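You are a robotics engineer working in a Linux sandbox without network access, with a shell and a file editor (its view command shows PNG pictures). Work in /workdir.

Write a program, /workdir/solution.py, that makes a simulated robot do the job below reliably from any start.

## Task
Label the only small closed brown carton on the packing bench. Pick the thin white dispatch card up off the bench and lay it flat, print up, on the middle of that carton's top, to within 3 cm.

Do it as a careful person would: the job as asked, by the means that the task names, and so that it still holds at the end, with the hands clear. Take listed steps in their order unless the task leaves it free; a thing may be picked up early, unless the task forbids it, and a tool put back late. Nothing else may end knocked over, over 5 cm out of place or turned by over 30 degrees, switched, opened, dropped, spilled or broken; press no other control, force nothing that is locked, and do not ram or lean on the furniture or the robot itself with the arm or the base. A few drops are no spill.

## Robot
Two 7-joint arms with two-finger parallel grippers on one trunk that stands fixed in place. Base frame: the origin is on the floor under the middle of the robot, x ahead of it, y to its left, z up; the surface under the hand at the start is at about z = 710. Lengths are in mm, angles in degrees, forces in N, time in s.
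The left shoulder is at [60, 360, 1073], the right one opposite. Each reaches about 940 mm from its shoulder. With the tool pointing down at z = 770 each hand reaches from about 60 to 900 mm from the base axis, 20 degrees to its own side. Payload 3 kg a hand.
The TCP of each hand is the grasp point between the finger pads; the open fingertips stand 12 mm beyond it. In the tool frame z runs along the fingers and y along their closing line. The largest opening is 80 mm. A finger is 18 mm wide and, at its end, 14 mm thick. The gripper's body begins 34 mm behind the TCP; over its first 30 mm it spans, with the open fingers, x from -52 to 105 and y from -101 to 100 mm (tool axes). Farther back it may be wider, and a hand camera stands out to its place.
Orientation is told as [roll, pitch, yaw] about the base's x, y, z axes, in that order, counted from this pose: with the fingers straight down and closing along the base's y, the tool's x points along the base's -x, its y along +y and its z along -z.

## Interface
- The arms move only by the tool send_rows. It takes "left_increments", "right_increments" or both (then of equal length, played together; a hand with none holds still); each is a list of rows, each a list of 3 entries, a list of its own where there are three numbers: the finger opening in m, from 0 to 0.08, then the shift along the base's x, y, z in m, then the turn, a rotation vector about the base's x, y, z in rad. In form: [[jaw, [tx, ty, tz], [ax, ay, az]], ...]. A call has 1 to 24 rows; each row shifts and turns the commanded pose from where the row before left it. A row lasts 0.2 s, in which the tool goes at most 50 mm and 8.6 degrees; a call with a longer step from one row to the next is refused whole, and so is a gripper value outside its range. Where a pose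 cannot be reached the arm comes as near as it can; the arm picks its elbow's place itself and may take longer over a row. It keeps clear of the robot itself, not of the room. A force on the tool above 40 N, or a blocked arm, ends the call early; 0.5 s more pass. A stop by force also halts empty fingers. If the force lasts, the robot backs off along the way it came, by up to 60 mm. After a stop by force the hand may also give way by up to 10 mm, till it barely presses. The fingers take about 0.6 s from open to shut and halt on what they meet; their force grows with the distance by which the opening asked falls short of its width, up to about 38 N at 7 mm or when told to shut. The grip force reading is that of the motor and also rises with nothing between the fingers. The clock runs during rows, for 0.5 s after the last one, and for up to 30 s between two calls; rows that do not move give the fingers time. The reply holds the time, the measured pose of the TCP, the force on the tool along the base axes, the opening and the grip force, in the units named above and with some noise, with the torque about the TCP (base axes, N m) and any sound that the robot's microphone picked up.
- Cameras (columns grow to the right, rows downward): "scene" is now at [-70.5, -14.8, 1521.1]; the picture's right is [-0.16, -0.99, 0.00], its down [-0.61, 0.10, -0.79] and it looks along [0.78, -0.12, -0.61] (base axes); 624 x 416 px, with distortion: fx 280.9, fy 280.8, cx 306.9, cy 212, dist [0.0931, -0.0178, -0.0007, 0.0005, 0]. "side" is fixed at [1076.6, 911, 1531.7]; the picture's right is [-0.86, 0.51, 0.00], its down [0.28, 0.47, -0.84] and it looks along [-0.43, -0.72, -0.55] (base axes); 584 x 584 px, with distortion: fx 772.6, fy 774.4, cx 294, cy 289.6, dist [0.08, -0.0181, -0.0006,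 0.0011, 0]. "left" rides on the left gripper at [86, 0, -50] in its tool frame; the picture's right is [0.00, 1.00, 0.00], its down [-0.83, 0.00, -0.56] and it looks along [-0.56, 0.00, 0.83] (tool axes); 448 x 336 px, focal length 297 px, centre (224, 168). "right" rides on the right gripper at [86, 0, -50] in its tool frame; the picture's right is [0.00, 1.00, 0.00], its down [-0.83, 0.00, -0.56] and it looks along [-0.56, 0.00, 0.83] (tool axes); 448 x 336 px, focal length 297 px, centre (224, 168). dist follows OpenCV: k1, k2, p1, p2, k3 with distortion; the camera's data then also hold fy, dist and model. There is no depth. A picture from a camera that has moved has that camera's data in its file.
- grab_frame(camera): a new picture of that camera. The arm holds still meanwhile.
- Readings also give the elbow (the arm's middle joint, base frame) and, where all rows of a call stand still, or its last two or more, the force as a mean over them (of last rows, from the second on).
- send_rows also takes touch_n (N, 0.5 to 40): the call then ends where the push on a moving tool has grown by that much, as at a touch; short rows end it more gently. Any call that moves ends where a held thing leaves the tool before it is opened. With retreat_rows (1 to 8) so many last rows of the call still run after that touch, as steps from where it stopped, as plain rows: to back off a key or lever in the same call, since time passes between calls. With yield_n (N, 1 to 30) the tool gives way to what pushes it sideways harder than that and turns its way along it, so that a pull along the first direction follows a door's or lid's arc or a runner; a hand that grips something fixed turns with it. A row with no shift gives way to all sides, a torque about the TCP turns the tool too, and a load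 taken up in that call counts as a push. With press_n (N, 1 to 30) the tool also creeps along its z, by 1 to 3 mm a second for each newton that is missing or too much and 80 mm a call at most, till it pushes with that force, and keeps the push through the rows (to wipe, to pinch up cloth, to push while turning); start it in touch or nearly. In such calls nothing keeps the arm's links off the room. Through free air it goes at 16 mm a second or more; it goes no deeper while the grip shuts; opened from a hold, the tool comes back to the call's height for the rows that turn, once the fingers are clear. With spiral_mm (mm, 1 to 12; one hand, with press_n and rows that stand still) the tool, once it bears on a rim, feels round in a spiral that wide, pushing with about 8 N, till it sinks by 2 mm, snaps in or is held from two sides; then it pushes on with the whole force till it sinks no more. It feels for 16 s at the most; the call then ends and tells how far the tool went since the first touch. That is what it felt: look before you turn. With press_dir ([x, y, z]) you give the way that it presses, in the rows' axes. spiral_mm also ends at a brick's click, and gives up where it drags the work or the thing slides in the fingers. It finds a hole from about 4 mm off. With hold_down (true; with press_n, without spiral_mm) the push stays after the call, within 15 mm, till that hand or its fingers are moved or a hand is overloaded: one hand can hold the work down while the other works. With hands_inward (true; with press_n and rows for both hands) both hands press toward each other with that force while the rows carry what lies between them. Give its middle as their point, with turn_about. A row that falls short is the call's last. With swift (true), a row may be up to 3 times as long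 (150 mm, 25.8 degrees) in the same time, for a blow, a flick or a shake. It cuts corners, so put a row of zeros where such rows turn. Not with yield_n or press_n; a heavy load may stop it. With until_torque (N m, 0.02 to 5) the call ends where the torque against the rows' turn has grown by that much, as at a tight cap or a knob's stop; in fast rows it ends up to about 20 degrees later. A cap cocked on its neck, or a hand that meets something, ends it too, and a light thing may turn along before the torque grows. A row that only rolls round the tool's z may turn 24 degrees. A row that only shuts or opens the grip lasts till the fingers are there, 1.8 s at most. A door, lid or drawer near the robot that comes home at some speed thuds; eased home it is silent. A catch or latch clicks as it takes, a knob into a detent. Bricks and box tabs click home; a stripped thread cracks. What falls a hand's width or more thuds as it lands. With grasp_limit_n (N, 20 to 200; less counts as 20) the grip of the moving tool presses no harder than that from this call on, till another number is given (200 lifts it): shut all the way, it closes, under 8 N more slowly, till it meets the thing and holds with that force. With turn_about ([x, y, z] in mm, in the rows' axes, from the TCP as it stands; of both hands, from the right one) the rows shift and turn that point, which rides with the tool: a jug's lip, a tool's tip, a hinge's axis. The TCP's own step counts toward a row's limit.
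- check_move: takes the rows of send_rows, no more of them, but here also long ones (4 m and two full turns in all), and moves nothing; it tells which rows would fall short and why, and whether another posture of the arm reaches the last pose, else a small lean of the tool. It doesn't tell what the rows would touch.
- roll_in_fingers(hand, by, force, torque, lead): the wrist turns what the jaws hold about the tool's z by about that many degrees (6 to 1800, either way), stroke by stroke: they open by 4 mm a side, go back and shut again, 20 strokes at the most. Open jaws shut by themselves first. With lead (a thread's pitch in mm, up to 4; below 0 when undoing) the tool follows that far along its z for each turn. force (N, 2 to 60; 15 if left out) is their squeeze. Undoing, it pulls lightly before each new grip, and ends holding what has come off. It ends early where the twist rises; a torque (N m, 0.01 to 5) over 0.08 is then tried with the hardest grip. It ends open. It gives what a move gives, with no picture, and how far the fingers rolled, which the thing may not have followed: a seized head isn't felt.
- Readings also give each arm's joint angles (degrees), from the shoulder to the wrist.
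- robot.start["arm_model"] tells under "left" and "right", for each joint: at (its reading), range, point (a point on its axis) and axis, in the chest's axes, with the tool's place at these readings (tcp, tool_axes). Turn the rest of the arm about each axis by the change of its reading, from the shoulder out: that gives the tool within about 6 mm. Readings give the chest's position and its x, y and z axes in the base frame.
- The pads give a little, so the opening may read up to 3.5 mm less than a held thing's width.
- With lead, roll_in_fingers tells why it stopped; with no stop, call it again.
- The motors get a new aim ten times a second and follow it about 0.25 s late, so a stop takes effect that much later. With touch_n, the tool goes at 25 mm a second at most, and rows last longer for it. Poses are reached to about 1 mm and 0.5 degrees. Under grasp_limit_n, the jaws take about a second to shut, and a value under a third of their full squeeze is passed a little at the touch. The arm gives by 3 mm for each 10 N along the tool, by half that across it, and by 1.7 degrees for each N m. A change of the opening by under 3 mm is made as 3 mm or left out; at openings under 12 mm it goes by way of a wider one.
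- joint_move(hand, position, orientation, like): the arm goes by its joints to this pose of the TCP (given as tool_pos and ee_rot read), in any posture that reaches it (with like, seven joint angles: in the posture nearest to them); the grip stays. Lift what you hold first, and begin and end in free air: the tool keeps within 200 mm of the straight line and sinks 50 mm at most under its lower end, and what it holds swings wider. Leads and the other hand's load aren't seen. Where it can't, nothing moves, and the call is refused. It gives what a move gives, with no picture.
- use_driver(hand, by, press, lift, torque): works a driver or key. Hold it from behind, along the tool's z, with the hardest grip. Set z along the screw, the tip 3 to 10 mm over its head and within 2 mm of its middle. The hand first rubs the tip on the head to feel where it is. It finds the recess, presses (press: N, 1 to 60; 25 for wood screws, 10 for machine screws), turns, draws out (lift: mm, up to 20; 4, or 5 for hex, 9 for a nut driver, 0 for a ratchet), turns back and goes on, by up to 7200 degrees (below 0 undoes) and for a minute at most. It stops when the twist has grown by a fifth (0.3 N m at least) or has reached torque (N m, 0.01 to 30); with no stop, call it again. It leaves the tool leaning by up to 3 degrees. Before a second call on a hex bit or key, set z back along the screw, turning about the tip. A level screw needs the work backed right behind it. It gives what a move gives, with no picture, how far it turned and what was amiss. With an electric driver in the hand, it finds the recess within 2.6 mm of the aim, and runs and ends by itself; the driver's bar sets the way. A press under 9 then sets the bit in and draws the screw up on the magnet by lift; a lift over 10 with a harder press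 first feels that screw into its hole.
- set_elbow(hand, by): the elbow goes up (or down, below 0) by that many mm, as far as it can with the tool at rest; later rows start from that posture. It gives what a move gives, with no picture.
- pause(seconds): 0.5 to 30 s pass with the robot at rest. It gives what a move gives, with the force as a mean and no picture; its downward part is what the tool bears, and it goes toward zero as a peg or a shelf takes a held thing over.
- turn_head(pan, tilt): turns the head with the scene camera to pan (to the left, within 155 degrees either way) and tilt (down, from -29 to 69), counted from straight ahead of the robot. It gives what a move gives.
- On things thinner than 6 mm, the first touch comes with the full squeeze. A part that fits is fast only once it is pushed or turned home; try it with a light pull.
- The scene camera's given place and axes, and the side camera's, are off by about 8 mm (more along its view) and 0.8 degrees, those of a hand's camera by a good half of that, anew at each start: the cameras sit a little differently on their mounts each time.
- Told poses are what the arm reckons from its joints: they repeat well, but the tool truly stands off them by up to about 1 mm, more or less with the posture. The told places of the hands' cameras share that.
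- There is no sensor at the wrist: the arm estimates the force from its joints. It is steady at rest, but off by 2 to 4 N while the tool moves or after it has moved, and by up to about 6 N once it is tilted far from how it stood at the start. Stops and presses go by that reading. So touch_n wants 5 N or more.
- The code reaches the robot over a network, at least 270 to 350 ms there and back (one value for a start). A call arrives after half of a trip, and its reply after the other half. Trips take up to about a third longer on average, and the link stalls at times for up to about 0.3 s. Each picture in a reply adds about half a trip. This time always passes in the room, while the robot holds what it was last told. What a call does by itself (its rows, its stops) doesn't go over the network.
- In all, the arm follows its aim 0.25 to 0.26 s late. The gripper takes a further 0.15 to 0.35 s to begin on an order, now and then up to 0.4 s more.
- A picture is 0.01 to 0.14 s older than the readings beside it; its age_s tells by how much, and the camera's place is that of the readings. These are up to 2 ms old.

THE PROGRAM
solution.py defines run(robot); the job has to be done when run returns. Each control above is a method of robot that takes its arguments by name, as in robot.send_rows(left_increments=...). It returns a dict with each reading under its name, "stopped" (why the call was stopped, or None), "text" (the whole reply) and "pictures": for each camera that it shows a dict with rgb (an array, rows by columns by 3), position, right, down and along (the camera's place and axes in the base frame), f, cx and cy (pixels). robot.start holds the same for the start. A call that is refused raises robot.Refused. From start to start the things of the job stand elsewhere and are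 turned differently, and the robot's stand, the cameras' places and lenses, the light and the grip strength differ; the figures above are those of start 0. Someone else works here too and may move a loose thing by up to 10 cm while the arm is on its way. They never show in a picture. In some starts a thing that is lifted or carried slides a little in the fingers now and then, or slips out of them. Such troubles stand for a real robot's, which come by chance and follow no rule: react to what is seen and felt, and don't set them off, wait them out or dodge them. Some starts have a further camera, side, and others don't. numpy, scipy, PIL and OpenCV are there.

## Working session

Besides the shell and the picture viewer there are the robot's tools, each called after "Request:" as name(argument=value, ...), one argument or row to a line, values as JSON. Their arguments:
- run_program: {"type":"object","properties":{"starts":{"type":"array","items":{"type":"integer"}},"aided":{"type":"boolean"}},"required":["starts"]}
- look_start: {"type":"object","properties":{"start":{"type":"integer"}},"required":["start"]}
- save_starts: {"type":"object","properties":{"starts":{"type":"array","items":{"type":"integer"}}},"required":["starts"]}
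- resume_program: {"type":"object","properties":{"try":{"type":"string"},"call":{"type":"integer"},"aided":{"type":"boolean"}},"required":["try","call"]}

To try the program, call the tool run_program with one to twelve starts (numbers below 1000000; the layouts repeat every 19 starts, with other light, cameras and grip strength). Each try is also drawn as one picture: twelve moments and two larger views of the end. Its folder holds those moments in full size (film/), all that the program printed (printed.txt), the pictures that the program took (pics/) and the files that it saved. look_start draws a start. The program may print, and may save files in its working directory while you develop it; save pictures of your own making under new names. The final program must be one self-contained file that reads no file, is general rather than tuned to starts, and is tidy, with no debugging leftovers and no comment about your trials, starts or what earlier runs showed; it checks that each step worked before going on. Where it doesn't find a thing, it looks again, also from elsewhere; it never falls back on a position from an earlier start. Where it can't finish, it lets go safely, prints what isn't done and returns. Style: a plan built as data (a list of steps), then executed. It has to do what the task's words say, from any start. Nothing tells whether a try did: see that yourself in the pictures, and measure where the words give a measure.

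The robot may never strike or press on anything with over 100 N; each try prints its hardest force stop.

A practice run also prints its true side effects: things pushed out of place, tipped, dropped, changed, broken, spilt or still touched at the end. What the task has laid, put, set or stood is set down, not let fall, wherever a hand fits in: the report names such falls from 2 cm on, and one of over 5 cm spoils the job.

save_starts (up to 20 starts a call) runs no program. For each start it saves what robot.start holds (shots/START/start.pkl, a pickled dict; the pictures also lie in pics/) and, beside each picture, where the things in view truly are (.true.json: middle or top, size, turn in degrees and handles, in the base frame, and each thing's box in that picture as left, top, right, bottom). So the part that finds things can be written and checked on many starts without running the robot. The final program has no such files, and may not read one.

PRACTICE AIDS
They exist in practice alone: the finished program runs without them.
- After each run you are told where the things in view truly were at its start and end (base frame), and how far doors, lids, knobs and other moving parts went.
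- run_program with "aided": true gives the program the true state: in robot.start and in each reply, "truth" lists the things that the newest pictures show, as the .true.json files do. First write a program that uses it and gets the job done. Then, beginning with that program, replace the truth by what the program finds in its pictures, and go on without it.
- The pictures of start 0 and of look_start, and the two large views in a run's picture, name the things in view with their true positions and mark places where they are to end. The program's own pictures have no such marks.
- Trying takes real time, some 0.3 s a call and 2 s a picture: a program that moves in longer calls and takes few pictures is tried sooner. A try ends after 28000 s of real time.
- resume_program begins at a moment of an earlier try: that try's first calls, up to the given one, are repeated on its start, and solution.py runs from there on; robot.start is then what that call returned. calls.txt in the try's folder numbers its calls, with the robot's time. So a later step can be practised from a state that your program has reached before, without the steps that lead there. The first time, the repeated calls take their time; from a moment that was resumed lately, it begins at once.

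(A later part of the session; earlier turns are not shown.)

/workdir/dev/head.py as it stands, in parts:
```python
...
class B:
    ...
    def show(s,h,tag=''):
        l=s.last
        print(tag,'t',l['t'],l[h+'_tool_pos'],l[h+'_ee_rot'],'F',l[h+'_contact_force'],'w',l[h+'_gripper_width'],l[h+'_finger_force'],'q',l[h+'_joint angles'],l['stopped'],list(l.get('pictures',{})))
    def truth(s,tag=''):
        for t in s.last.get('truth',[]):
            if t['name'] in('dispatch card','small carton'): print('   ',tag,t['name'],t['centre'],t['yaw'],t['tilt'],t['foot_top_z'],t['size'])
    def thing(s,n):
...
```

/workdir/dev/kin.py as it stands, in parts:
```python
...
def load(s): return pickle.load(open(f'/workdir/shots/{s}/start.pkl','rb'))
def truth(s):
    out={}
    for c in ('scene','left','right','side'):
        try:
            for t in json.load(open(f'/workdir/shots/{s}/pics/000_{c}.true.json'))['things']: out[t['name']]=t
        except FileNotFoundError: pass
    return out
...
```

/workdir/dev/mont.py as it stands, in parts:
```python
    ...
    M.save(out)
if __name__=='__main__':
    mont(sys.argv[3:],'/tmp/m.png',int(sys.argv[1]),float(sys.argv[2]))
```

```bash
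cd /workdir/dev; cat > p1_vision.py <<'EOF'
"""Lay the dispatch card, print up, on the middle of the small carton's top.

The card is too thin to pinch off the bench, so one hand slides it part way over the
bench's front edge. The left hand, held level, takes it by its faces and lays it down.
The right hand's camera watches every step. Lengths are in mm and angles in degrees.
"""
from collections import namedtuple

import cv2
import numpy as np
from scipy.optimize import least_squares, minimize
from scipy.spatial.transform import Rotation

# The job's things. A thing's own x runs along its short side.
CARD = np.array([105.0, 148.0])
CARTON = np.array([105.0, 142.0])
CARTON_HEIGHT = 91.0
BENCH_HEIGHT = 710.0
WORK_AREA = ((380.0, 1040.0), (-620.0, 640.0))
TOLERANCE = 30.0

UP = np.array([0.0, 0.0, 1.0])
CORNERS = np.array([[-0.5, -0.5], [0.5, -0.5], [0.5, 0.5], [-0.5, 0.5]])

Pose = namedtuple("Pose", "at axes")
Edge = namedtuple("Edge", "at inward")


# ---------------------------------------------------------------- geometry

def turn(axis, degrees):
    return Rotation.from_rotvec(np.radians(degrees) * np.asarray(axis, float)).as_matrix()


def heading(degrees):
    return np.array([np.cos(np.radians(degrees)), np.sin(np.radians(degrees)), 0.0])


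def bearing(vector):
    return float(np.degrees(np.arctan2(vector[1], vector[0])))


def wrap(degrees, period):
    return (degrees + period / 2) % period - period / 2


def gap(a, b):
    """Level distance between two points."""
    return float(np.hypot(a[0] - b[0], a[1] - b[1]))


def flat(x, y, z, yaw):
    return Pose(np.array([x, y, z], float), turn(UP, yaw))


def yaw_of(pose):
    return bearing(pose.axes[:, 0])


def place(pose, points):
    """Points given in a pose's own axes (two or three numbers each), in the base frame."""
    points = np.asarray(points, float)
    return pose.at + points @ pose.axes[:, :points.shape[-1]].T


def shifted(pose, x, y, yaw, z=0.0):
    """A pose moved along its own axes and turned about its own z."""
    return Pose(place(pose, [x, y, z]), pose.axes @ turn(UP, yaw))


def outline(pose, size):
    return place(pose, CORNERS * size)


def clearance(a, b):
    """The widest level gap that a side of either of two convex outlines leaves to the other."""
    a, b = np.asarray(a)[:, :2], np.asarray(b)[:, :2]
    sides = np.vstack([np.roll(a, 1, 0) - a, np.roll(b, 1, 0) - b])
    normals = sides[:, ::-1] * [1, -1] / np.maximum(np.hypot(*sides.T), 1e-9)[:, None]
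    on_a, on_b = a @ normals.T, b @ normals.T
    return float(np.maximum(on_a.min(0) - on_b.max(0), on_b.min(0) - on_a.max(0)).max())


def lattice(size, count):
    """Evenly spread points in a centred rectangle."""
    steps = (np.arange(count) + 0.5) / count - 0.5
    return np.stack(np.meshgrid(steps, steps), -1).reshape(-1, 2) * size


# ---------------------------------------------------------------- pictures

def blur(image, sigma):
    return cv2.GaussianBlur(image, (0, 0), sigma)


class View:
    """A picture with its camera, and the colour maps that the finders work on."""

    def __init__(self, picture, on_hand, mount=np.zeros(6)):
        self.picture = picture
        self.at, self.axes = self.camera(mount)
        self.focal = np.array([picture["f"], picture.get("fy", picture["f"])])
        self.centre = np.array([picture["cx"], picture["cy"]])
        self.lens = np.asarray(picture.get("dist", np.zeros(5)), float)
        rgb = np.asarray(picture["rgb"], np.float32) + 4
        self.open = np.ones(rgb.shape[:2], np.float32)
        if on_hand:
            rows, columns = np.indices(rgb.shape[:2])
            self.open[(rows - self.centre[1] > 0.22 * self.focal[1])
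                      & (abs(columns - self.centre[0]) > 0.3 * self.focal[0])] = 0

        self.light = np.log(blur(rgb, 0.8))
        soft = np.log(blur(rgb, 1.3))
        red, yellow = soft[..., 0] - soft[..., 1], soft[..., 1] - soft[..., 2]
        coloured = (yellow > 0.3) & (red > -0.05) & (soft[..., 1] > np.log(50))
        if coloured.sum() < 500:
            coloured = yellow >= np.percentile(yellow, 95)
        wood_red, wood_yellow, wood_blue = (
            np.median(channel[coloured]) for channel in (red, yellow, soft[..., 2]))
        self.warm = np.clip((yellow - wood_yellow + 0.42) / 0.15, 0, 1)
        self.warm *= np.clip((red - wood_red + 0.13) / 0.05, 0, 1)
        self.paper = (1 - self.warm) * np.clip((soft[..., 2] - wood_blue + 0.7) / 0.3, 0, 1)
        # Grain and shade shift the wood's red and yellow together; cardboard is redder than that.
        redder = red - wood_red - 0.18 * (yellow - wood_yellow)
        self.brown = self.warm * np.clip(blur(redder, 1.0) / 0.05 - 0.2, 0, 1)

    def camera(self, mount):
        """The camera's place and axes, corrected by a shift and a turn in its own axes."""
        axes = np.column_stack([self.picture[name] for name in ("right", "down", "along")])
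        return (np.asarray(self.picture["position"], float) + axes @ mount[:3],
                axes @ Rotation.from_rotvec(mount[3:], degrees=True).as_matrix())

    def project(self, points, mount=None):
        at, axes = (self.at, self.axes) if mount is None else self.camera(mount)
        local = (points - at) @ axes
        plane = np.clip(local[..., :2] / np.maximum(local[..., 2:], 1.0), -1.6, 1.6)
        radius = (plane ** 2).sum(-1, keepdims=True)
        return plane * (1 + self.lens[0] * radius + self.lens[1] * radius ** 2) * self.focal + self.centre

    @staticmethod
    def read(image, pixels):
        grid = np.asarray(pixels, np.float32)
        values = cv2.remap(image, grid if grid.ndim == 3 else grid[None], None, cv2.INTER_LINEAR,
                           borderMode=cv2.BORDER_REPLICATE)
        return values if grid.ndim == 3 else values[0]

    def sees(self, pixels):
        inside = ((pixels > 2) & (pixels < np.array(self.open.shape[::-1]) - 3)).all(-1)
        return inside & (self.read(self.open, pixels) > 0.99)

    def mean(self, image, points):
        """Mean of a map over those of the points that are in sight."""
        pixels = self.project(points)
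        seen = self.sees(pixels)
        return float(self.read(image, pixels)[seen].mean()) if seen.any() else 0.0

    def steps(self, image, lines, middle, width):
        """Inside less outside value of a map along lines, and where that is in sight."""
        ends = self.project(np.asarray(lines))
        along = ends[:, 1] - ends[:, 0]
        inward = along[:, ::-1] * [1, -1] / np.maximum(np.hypot(*along.T), 1e-6)[:, None]
        inward *= np.sign(((self.project(middle) - ends[:, 0]) * inward).sum(1))[:, None]
        pixels = ends[:, :1] + np.linspace(0.06, 0.94, 24)[:, None] * along[:, None]
        inner, outer = pixels + width * inward[:, None], pixels - width * inward[:, None]
        return self.read(image, inner) - self.read(image, outer), self.sees(pixels)


def climb(score, start, steps):
    """The nearest peak of a score, and its height."""
    start = np.asarray(start, float)
    simplex = np.vstack([start, start + np.diag(steps)])
    best = minimize(lambda numbers: -score(*numbers), start, method="Nelder-Mead",
                    options=dict(initial_simplex=simplex, xatol=0.1, fatol=1e-3, maxfev=250))
    return best.x, -best.fun


def peaks(scores, count, spacing):
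    """Rows and columns of the highest, well separated peaks of a map."""
    scores = scores.copy()
    for _ in range(count):
        row, column = np.unravel_index(scores.argmax(), scores.shape)
        yield row, column
        cv2.circle(scores, (int(column), int(row)), spacing, -9.0, -1)


def plan_grid(area, cell):
    return np.stack(np.meshgrid(np.arange(*area[0], cell), np.arange(*area[1], cell)), -1)


def around(point, reach):
    return tuple((value - reach, value + reach) for value in point[:2])


def sides(corners):
    return np.stack([corners, np.roll(corners, -1, 0)], 1)


# ---------------------------------------------------------------- finding the card

def card_steps(view, card, image, width):
    return view.steps(image, sides(outline(card, CARD)), card.at, width)


def fit_card(view, card, free_height=False):
    """The card's pose, moved in its plane till its outline lies on the picture's edges."""
    for sigma in (1.5, 0.3):
        blue = blur(view.light[..., 2], sigma)

        def score(*move):
            step, seen = card_steps(view, shifted(card, *move), blue, sigma + 0.8)
            return (np.tanh(step / 0.6) * seen).mean()

        steps = [2.0, 2.0, 2.0] + [4.0] * free_height
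        card = shifted(card, *climb(score, np.zeros(len(steps)), steps)[0])
    return card


def card_support(view, card):
    """How much of the card's outline the picture bears out; 0 where it is not a card."""
    step, seen = card_steps(view, card, view.light[..., 2], 1.5)
    found = np.sort(((step > 0.08) & seen).mean(1))
    is_paper = view.mean(view.paper, place(card, lattice(CARD - 8, 12))) > 0.75
    return float(found.mean()) if is_paper and found[1] > 0.4 else 0.0


def find_card(view, plane, area):
    """The card's pose in a plane, searched over an area of the plane's own x and y; or None."""
    cell = 3.0
    grid = plan_grid(around(np.mean(area, 1), np.ptp(area, 1).max() / 2 + 90), cell)
    pixels = view.project(place(plane, grid))
    seen = view.sees(pixels)
    down, across = np.gradient(blur(view.read(view.light[..., 2], pixels), 1.0))
    strength = seen / (np.hypot(down, across) + 0.06)
    # Summed over a rectangle, this gives the inward slope along its rim, less what is not paper.
    inflow = -np.gradient(down * strength, axis=0) - np.gradient(across * strength, axis=1)
    worth = (inflow * cell / (2 * CARD.sum())
             + np.where(seen, view.read(view.paper, pixels) - 1, -0.3) * cell ** 2 / CARD.prod())
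    yaws = np.arange(-90.0, 90.0, 5.0)
    stencil = plan_grid(around((0, 0), 93), cell) + cell / 2
    scores = np.stack([
        cv2.filter2D(worth.astype(np.float32), -1, np.clip(
            (CARD / 2 - abs(stencil @ turn(UP, yaw)[:2, :2])) / cell + 0.5, 0, 1).prod(-1))
        for yaw in yaws])
    allowed = (abs(grid - np.mean(area, 1)) <= np.ptp(area, 1) / 2).all(-1)
    fits = [fit_card(view, shifted(plane, *grid[peak], yaws[scores[:, peak[0], peak[1]].argmax()]))
            for peak in peaks(np.where(allowed, scores.max(0), -9).astype(np.float32), 3, 12)]
    best = max(fits, key=lambda card: card_support(view, card))
    return best if card_support(view, best) > 0.65 else None


def ink(view, card):
    """Share of the card's face that is print: fine marks darker than the paper around them."""
    grid = plan_grid([(-half, half) for half in CARD / 2 - 4], 1.0)
    pixels = view.project(place(card, grid))
    grey = view.read(view.light[..., 1], pixels)
    marks = cv2.morphologyEx(grey, cv2.MORPH_BLACKHAT, np.ones((9, 9), np.uint8)) > 0.15
    return float(marks[view.sees(pixels)].mean())


# ---------------------------------------------------------------- finding the carton

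def carton_lines(view, carton):
    """The edges of the carton's silhouette, and its other edges that face the camera."""
    top = outline(carton, CARTON)
    foot = top - CARTON_HEIGHT * UP
    middles = (top + np.roll(top, -1, 0)) / 2
    facing = ((middles - carton.at) * (view.at - middles)).sum(1) > 0
    upright = np.stack([top, foot], 1)[facing != np.roll(facing, 1)]
    return np.vstack([sides(top)[~facing], sides(foot)[facing], upright]), sides(top)[facing]


def carton_steps(view, carton, image, width):
    return view.steps(image, carton_lines(view, carton)[0], carton.at - CARTON_HEIGHT / 2 * UP, width)


def carton_score(view, carton, brown, width, sharp=0.0):
    """How well the carton's silhouette parts brown from the rest and lies on sharp edges."""
    rim, inner = carton_lines(view, carton)
    lines = np.vstack([rim, inner])
    middle = carton.at - CARTON_HEIGHT / 2 * UP
    lengths = np.hypot(*np.diff(view.project(lines), axis=1)[:, 0].T)
    step, seen = view.steps(brown, lines, middle, width)
    step[len(rim):] = 0
    if sharp:
        step += sharp * np.tanh(abs(view.steps(view.light, lines, middle, 1.2)[0].mean(-1)) / 0.3)
    return float((step * seen).mean(1) @ lengths / lengths[:len(rim)].sum())


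def carton_support(view, carton):
    """How much of the carton's silhouette the picture bears out; 0 where it is not a carton."""
    rim = carton_lines(view, carton)[0]
    lengths = np.hypot(*np.diff(view.project(rim), axis=1)[:, 0].T)
    step, seen = carton_steps(view, carton, blur(view.brown, 1.0), 4.0)
    body = np.vstack([place(shifted(carton, 0, 0, 0, -depth), lattice(CARTON * 0.85, 6))
                      for depth in (8, CARTON_HEIGHT / 2, CARTON_HEIGHT - 8)])
    is_brown = view.mean(np.maximum(view.brown, 1 - view.warm), body) > 0.6
    return float(((step > 0.2) & seen).mean(1) @ lengths / lengths.sum()) * is_brown


def fit_carton(view, carton, coarse=True):
    """The pose of the carton's top, moved till the carton's edges lie on the picture's."""
    scale = view.focal[0] / np.linalg.norm(carton.at - view.at)
    stages = [(7 * scale, 9 * scale, 0.0, 10.0)] * coarse + [(1.5, 3.0, 0.5, 4.0), (0.5, 2.0, 1.5, 2.0)]
    for sigma, width, sharp, step in stages:
        brown = blur(view.brown, sigma)
        move, _ = climb(lambda *move: carton_score(view, shifted(carton, *move), brown, width, sharp),
                        np.zeros(3), [step] * 3)
        carton = shifted(carton, *move)
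    return carton


def find_carton(view, bench, area):
    """The pose of the small carton's top, searched over an area of the bench; or None."""
    cell = 6.0
    grid = plan_grid(area, cell)
    pixels = view.project(place(flat(0, 0, bench + CARTON_HEIGHT / 2, 0), grid))
    brown = view.read(view.brown, pixels) * view.sees(pixels)
    blobs = blur(brown, 30 / cell) - 0.7 * blur(brown, 80 / cell)
    fits = []
    for peak in peaks(blobs.astype(np.float32), 4, 15):
        if blobs[peak] < 0.15:
            break
        scale = view.focal[0] / np.linalg.norm([*grid[peak], bench] - view.at)
        soft = blur(view.brown, 9 * scale)
        guesses = [flat(*(grid[peak] + offset), bench + CARTON_HEIGHT, yaw)
                   for offset in lattice(60, 3) for yaw in range(0, 180, 15)]
        guesses.sort(key=lambda guess: -carton_score(view, guess, soft, 12 * scale))
        other = next(g for g in guesses if abs(wrap(yaw_of(g) - yaw_of(guesses[0]), 180)) > 40)
        pair = [fit_carton(view, guess) for guess in (guesses[0], other)]
        fits.append(max(pair, key=lambda fit: carton_score(view, fit, view.brown, 2.0, 1.0)))
    best = max(fits, key=lambda fit: carton_support(view, fit), default=None)
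    return best if fits and carton_support(view, best) > 0.6 else None


# ---------------------------------------------------------------- finding the bench's edge

def find_edge(view, bench):
    """The bench's front edge, as the line where wood begins; or None."""
    cell = 2.0
    grid = plan_grid((WORK_AREA[0], around(view.at, 350)[1]), cell)
    pixels = view.project(place(flat(0, 0, bench, 0), grid))
    seen, warm = view.sees(pixels), view.read(view.warm, pixels) > 0.5
    run = 8
    before = cv2.blur((seen & ~warm).astype(np.float32), (run, 1), anchor=(run - 1, 0))
    after = cv2.blur((seen & warm).astype(np.float32), (run, 1), anchor=(0, 0))
    begins = (before[:, :-1] > 0.8) & (after[:, 1:] > 0.8) & ~warm[:, :-1] & warm[:, 1:]
    rows = np.flatnonzero(begins.any(1))
    points = grid[rows, begins[rows].argmax(1)] + [cell / 2, 0]
    if len(points) < 50:
        return None
    on_line = []
    for slant in np.arange(-20.0, 20.1, 0.5):
        depths = points @ heading(slant)[:2]
        near = abs(depths[:, None] - depths) < 2.5
        on_line.append(points[near[near.sum(1).argmax()]])
    points = max(on_line, key=len)
    if len(points) < 50 or np.ptp(points[:, 1]) < 170:
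        return None
    slope = np.polyfit(points[:, 1], points[:, 0], 1)[0]
    return Edge(np.array([*points.mean(0), bench]), heading(-np.degrees(np.arctan(slope))))


def fit_mount(sightings, bench):
    """The camera's shift and turn on its mount, from views of the card as it lay still.

    Gives these six numbers and the error that is left, in pixels.
    """
    first = sightings[0][1]
    corners = []
    for view, card in sightings:
        half_turns = round((yaw_of(first) - yaw_of(card)) / 180)
        corners.append(view.project(outline(shifted(card, 0, 0, 180 * half_turns), CARD)))

    def errors(numbers):
        model = outline(flat(numbers[6], numbers[7], bench, numbers[8]), CARD)
        misses = [(view.project(model, numbers[:6]) - seen).ravel()
                  for (view, _), seen in zip(sightings, corners)]
        return np.concatenate(misses + [numbers[:3] / 10, numbers[3:6]])

    best = least_squares(errors, [0] * 6 + [*first.at[:2], yaw_of(first)])
    return best.x[:6], float(np.sqrt(np.mean(best.fun[:-6] ** 2)))
EOF
cat > tv.py <<'EOF'
import sys,time
from kin import load,truth
from p1_vision import *
def err(p,t): return '   --None--      ' if p is None else '%5.1f %5.1f %5.1f'%(*(p.at[:2]-t['centre'][:2]),wrap(yaw_of(p)-t['yaw']-(90 if 'card' in t['name'] else 0),180))
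for s in range(int(sys.argv[1]),int(sys.argv[2])):
    d=load(s);T=truth(s);out=[];t0=time.time()
    for cam in ('scene','left','right'):
        v=View(d['pictures'][cam],cam!='scene')
        c=find_card(v,flat(0,0,710,0),WORK_AREA); k=find_carton(v,710,WORK_AREA); e=find_edge(v,710)
        out.append('%s C %s %.2f %.2f K %s %.2f E %s'%(cam[0],err(c,T['dispatch card']),card_support(v,c) if c else 0,ink(v,c) if c else 0,err(k,T['small carton']),carton_support(v,k) if k else 0,'%3.0f %4.1f'%(e.at[0],bearing(e.inward)) if e else '  None  '))
    print('%2d'%s,' | '.join(out).replace('   --None--       0.00 0.00','-').replace('   --None--       0.00','-'),'%.1f'%(time.time()-t0))
EOF
export OMP_NUM_THREADS=1; python3 tv.py 0 19 > /tmp/a.txt 2>&1 & python3 tv.py 19 38 > /tmp/b.txt 2>&1; wait; cat /tmp/a.txt /tmp/b.txt | tr -s ' '
```

```text
 0 s C -8.6 4.8 0.6 1.00 0.00 K -14.6 -2.0 0.0 0.97 E 521 1.0 | l C - K -9.0 -0.6 0.8 0.61 E 541 0.4 | r C 0.6 -2.4 -0.2 1.00 0.12 K - E 548 0.2 2.5
 1 s C -9.9 -7.6 -1.4 0.97 0.02 K -8.0 -8.5 -1.8 0.69 E 475 0.0 | l C - K -1.8 4.6 -0.5 0.96 E 493 0.4 | r C -0.3 4.3 0.0 0.75 0.04 K - E 492 0.4 2.7
 2 s C -29.2 3.0 1.1 1.00 0.00 K -46.0 -5.2 6.7 1.00 E 547 1.8 | l C - K -1.3 -3.7 2.8 0.77 E 596 0.2 | r C -3.2 -8.4 0.2 1.00 0.08 K - E 589 0.4 2.8
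 3 s C -25.2 -6.1 -0.0 1.00 0.00 K -27.7 -12.6 -2.2 0.90 E 458 0.6 | l C - K - E None | r C 5.6 -1.0 -0.4 1.00 0.04 K - E 499 -0.2 3.0
 4 s C 21.2 -11.0 -0.7 1.00 0.00 K 25.6 -11.4 -1.4 1.00 E 498 -0.0 | l C - K - E 503 0.1 | r C - K - E 503 -0.3 2.9
 5 s C 19.2 10.9 0.0 1.00 0.00 K 14.2 12.4 -3.3 0.97 E 496 1.4 | l C - K - E None | r C -0.4 3.1 0.4 1.00 0.12 K - E 496 0.6 2.7
 6 s C 11.5 1.9 -1.0 1.00 0.00 K 15.0 2.1 -1.4 1.00 E 541 -0.1 | l C - K 3.1 -0.8 0.6 0.79 E 548 0.2 | r C 5.1 0.2 -0.4 1.00 0.04 K - E 546 -0.1 2.2
 7 s C -9.7 10.4 -0.1 1.00 0.00 K -6.1 -0.1 -12.9 0.86 E 475 0.2 | l C - K - E 491 0.1 | r C 5.8 6.8 -0.6 1.00 0.03 K - E 805 0.1 2.5
 8 s C -10.4 9.1 0.8 1.00 0.00 K -22.8 4.4 0.7 1.00 E 469 1.7 | l C - K - E None | r C -0.1 -8.0 -0.2 1.00 0.00 K - E 491 0.0 2.3
 9 s C 2.7 -12.0 -0.2 1.00 0.00 K 1.7 -11.8 -0.1 0.78 E 532 0.4 | l C - K -4.2 -1.2 -3.2 0.69 E 544 0.1 | r C -6.7 -3.3 0.0 1.00 0.06 K - E 540 0.2 2.3
10 s C 9.0 -24.2 0.0 1.00 0.00 K 2.1 -22.7 -0.3 0.70 E 587 0.6 | l C - K - E 598 -0.4 | r C 0.6 -0.2 -0.5 1.00 0.09 K - E 595 -0.3 2.3
11 s C 31.7 -13.3 -0.5 1.00 0.00 K 24.4 -0.4 6.9 0.62 E 548 0.5 | l C - K - E 551 -0.2 | r C -8.7 -3.9 -0.1 1.00 0.04 K - E 539 0.1 2.5
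12 s C 5.2 21.3 0.7 1.00 0.00 K -1.4 20.8 -0.4 1.00 E 531 1.1 | l C - K 0.5 -8.3 0.3 0.67 E None | r C -8.3 -2.5 -0.2 1.00 0.08 K - E None 2.5
13 s C 5.6 1.9 1.1 1.00 0.00 K 0.4 0.2 -1.4 0.98 E 536 1.5 | l C - K 2.4 5.7 0.4 0.67 E 546 0.2 | r C 2.2 2.1 0.1 1.00 0.05 K - E 545 0.5 2.4
14 s C 13.5 17.5 0.5 1.00 0.00 K 9.7 19.3 -2.2 0.65 E 540 0.9 | l C - K 3.7 3.4 -5.2 0.97 E 552 0.9 | r C - K - E None 2.5
15 s C -11.9 -4.4 -1.2 1.00 0.00 K -7.2 -6.3 -1.4 0.92 E 474 -0.5 | l C - K - E 499 -0.1 | r C -0.6 0.1 -0.4 1.00 0.11 K - E 497 -0.2 3.1
16 s C 6.3 -8.1 -0.1 1.00 0.00 K 6.3 -10.3 -0.1 0.96 E 535 0.5 | l C - K -4.0 -5.6 -1.6 0.61 E None | r C -4.9 -5.3 -0.5 1.00 0.08 K - E 537 0.1 2.8
17 s C -0.7 -6.3 -0.1 1.00 0.00 K -5.3 -3.2 2.6 0.99 E 529 0.2 | l C - K - E None | r C -1.6 0.5 -0.2 1.00 0.08 K - E 543 -0.0 2.9
18 s C -22.8 6.1 -0.8 1.00 0.00 K -19.5 8.1 0.5 0.95 E 509 -0.0 | l C - K - E None | r C -2.0 0.5 -0.2 1.00 0.03 K - E 540 0.0 2.8
19 s C - K 0.8 -17.5 0.5 0.98 E 535 1.1 | l C - K - E 551 0.2 | r C -3.0 2.1 -0.1 0.88 0.03 K - E 542 0.0 2.5
20 s C -5.3 8.4 -2.0 0.85 0.01 K 4.3 4.2 -3.6 1.00 E 489 -1.0 | l C - K -3.7 3.7 -0.8 0.64 E None | r C -5.7 -4.7 -0.7 1.00 0.00 K - E 491 -0.3 2.9
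21 s C -17.9 4.6 -0.2 1.00 0.00 K -13.8 2.6 1.4 0.99 E 567 -0.6 | l C - K 2.9 1.1 -0.7 0.65 E 604 0.3 | r C - K - E None 2.5
22 s C 42.6 5.2 0.8 1.00 0.00 K 29.1 11.8 1.2 0.94 E 513 1.1 | l C - K -3.3 2.1 0.4 0.68 E 490 0.1 | r C -3.7 3.9 0.4 1.00 0.06 K - E 494 0.4 2.9
23 s C -0.3 10.9 0.2 1.00 0.00 K -7.2 10.4 -1.4 1.00 E 481 0.6 | l C - K - E 493 0.1 | r C - K - E 498 -0.1 2.6
24 s C -23.9 -18.2 -0.8 0.86 0.00 K -20.7 -22.7 -2.9 1.00 E 462 -0.1 | l C - K - E None | r C 0.8 -4.7 0.0 1.00 0.11 K - E None 3.0
25 s C 48.8 20.4 -0.0 1.00 0.00 K 40.3 22.6 -0.9 1.00 E 568 1.0 | l C - K -7.2 4.9 -0.1 0.74 E None | r C 0.6 -4.9 0.1 1.00 0.04 K - E 539 0.5 2.3
26 s C 27.4 8.8 0.3 1.00 0.00 K 24.9 8.1 -0.5 0.79 E 506 0.9 | l C -0.8 2.1 -0.1 0.75 0.03 K 0.7 2.4 -0.8 0.84 E 495 0.1 | r C -2.0 -1.8 -0.2 1.00 0.06 K - E None 2.2
27 s C -1.6 -5.6 -0.4 1.00 0.00 K -1.4 -2.9 -1.9 1.00 E 476 -0.1 | l C - K - E None | r C 10.6 -6.4 -0.5 1.00 0.00 K - E 499 -0.3 2.3
28 s C 12.7 -6.5 -0.5 1.00 0.00 K 14.9 -11.3 -0.4 1.00 E 546 -0.4 | l C - K - E 550 0.2 | r C - K - E None 2.2
29 s C 6.8 15.5 0.0 1.00 0.00 K 8.6 6.4 -1.7 0.95 E 591 -0.2 | l C - K 2.1 -1.0 -5.3 0.79 E 597 -0.5 | r C -4.3 -6.7 0.5 1.00 0.04 K - E 589 0.5 2.2
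30 s C -6.4 -6.0 -0.1 1.00 0.00 K - E 529 0.5 | l C - K - E 544 -0.3 | r C -1.9 -3.3 -0.5 1.00 0.08 K - E 550 -0.4 2.7
31 s C 33.9 7.6 -0.4 1.00 0.00 K 35.2 13.1 -0.2 0.95 E 559 0.2 | l C - K -0.8 -0.6 -2.9 0.76 E None | r C -0.2 3.1 -0.3 1.00 0.05 K - E 547 0.0 2.5
32 s C -2.3 -2.4 0.1 1.00 0.00 K -1.3 -5.2 -4.4 0.99 E 528 0.6 | l C - K - E 538 0.4 | r C 4.3 -2.3 0.0 1.00 0.09 K - E 547 0.4 2.6
33 s C -12.3 32.4 0.8 1.00 0.00 K -19.3 28.0 -1.6 0.74 E 517 1.4 | l C - K - E None | r C - K - E None 2.4
34 s C -3.9 9.1 0.2 1.00 0.00 K -6.4 4.3 0.4 0.99 E 479 1.6 | l C - K - E None | r C -2.1 -0.9 -0.3 1.00 0.09 K - E None 2.8
35 s C 5.0 -14.5 0.5 1.00 0.00 K -1.5 -13.2 -2.5 0.96 E 531 0.9 | l C - K - E None | r C -2.3 -2.5 -0.1 1.00 0.10 K - E 541 0.1 2.7
36 s C 7.6 2.6 0.4 1.00 0.00 K 161.8 386.5 37.8 0.85 E 532 1.5 | l C - K -7.1 -1.0 -0.0 0.74 E 543 0.3 | r C -3.0 -1.7 0.6 1.00 0.03 K - E 541 0.8 2.8
37 s C -23.5 5.5 0.8 1.00 0.00 K -25.4 -4.0 10.8 0.80 E 505 1.5 | l C - K - E None | r C -8.1 0.1 -0.2 1.00 0.08 K - E 539 -0.1 3.0
```

```bash
cd /workdir/dev; cat > vv.py <<'EOF'
from kin import load,truth
from p1_vision import *
def draw(v,k,img):
    img=img.copy()
    for grp,col in zip(carton_lines(v,k),((0,255,0),(0,128,255))):
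        for a,b in v.project(grp): cv2.line(img,tuple(np.round(a*16).astype(int)),tuple(np.round(b*16).astype(int)),col,1,cv2.LINE_AA,4)
    return img
g=lambda x:np.repeat(np.clip(x*255,0,255).astype(np.uint8)[...,None],3,2)
if __name__=='__main__':
  tiles=[]
  for s,cam in ((0,'left'),(5,'left'),(15,'left'),(16,'left'),(19,'left'),(24,'left'),(32,'left'),(34,'left'),(35,'left'),(36,'scene')):
    d=load(s);t=truth(s)['small carton'];v=View(d['pictures'][cam],cam!='scene')
    k=fit_carton(v,flat(*t['centre'][:2],801,t['yaw']))
    c=v.project(k.at-45*UP); 
    crop=lambda im:cv2.getRectSubPix(im,(220,220),tuple(map(float,c)))
    print(s,k.at[:2]-t['centre'][:2],wrap(yaw_of(k)-t['yaw'],180),carton_support(v,k))
    tiles.append(np.hstack([crop(draw(v,k,v.picture['rgb'])),crop(g(v.brown)),crop(g(v.warm))]))
  cv2.imwrite('/tmp/m.png',np.vstack([np.hstack(tiles[i:i+2]) for i in range(0,10,2)])[...,::-1])
EOF
python3 vv.py
```

```text
0 [-8.89084149 -0.53634977] 0.8425173461133255 0.620192842251848
5 [-4.6459169   3.22199127] 0.259896676831886 0.5325340502904461
15 [-9.31189839  6.12856099] 2.7702774301434943 0.0
16 [-0.46289307 -1.50335947] 1.3555162931162243 0.6637871407812331
19 [ 0.09398411 -1.89744841] 0.5415201417244617 0.49097134287615946
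24 [ 13.35862297 -12.52295699] 0.9856269389696592 0.46974440391262257
32 [-2.20378997 -4.17231428] -0.7226660857702711 0.4839599604481054
34 [-10.87115417   0.65961777] -0.6054451924747184 0.435196161036546
35 [-4.40425588  4.25948288] 0.6376043962799542 0.5296919366875715
36 [-3.44247373  2.93854054] 4.029312536576654 0.6833274979895532
```

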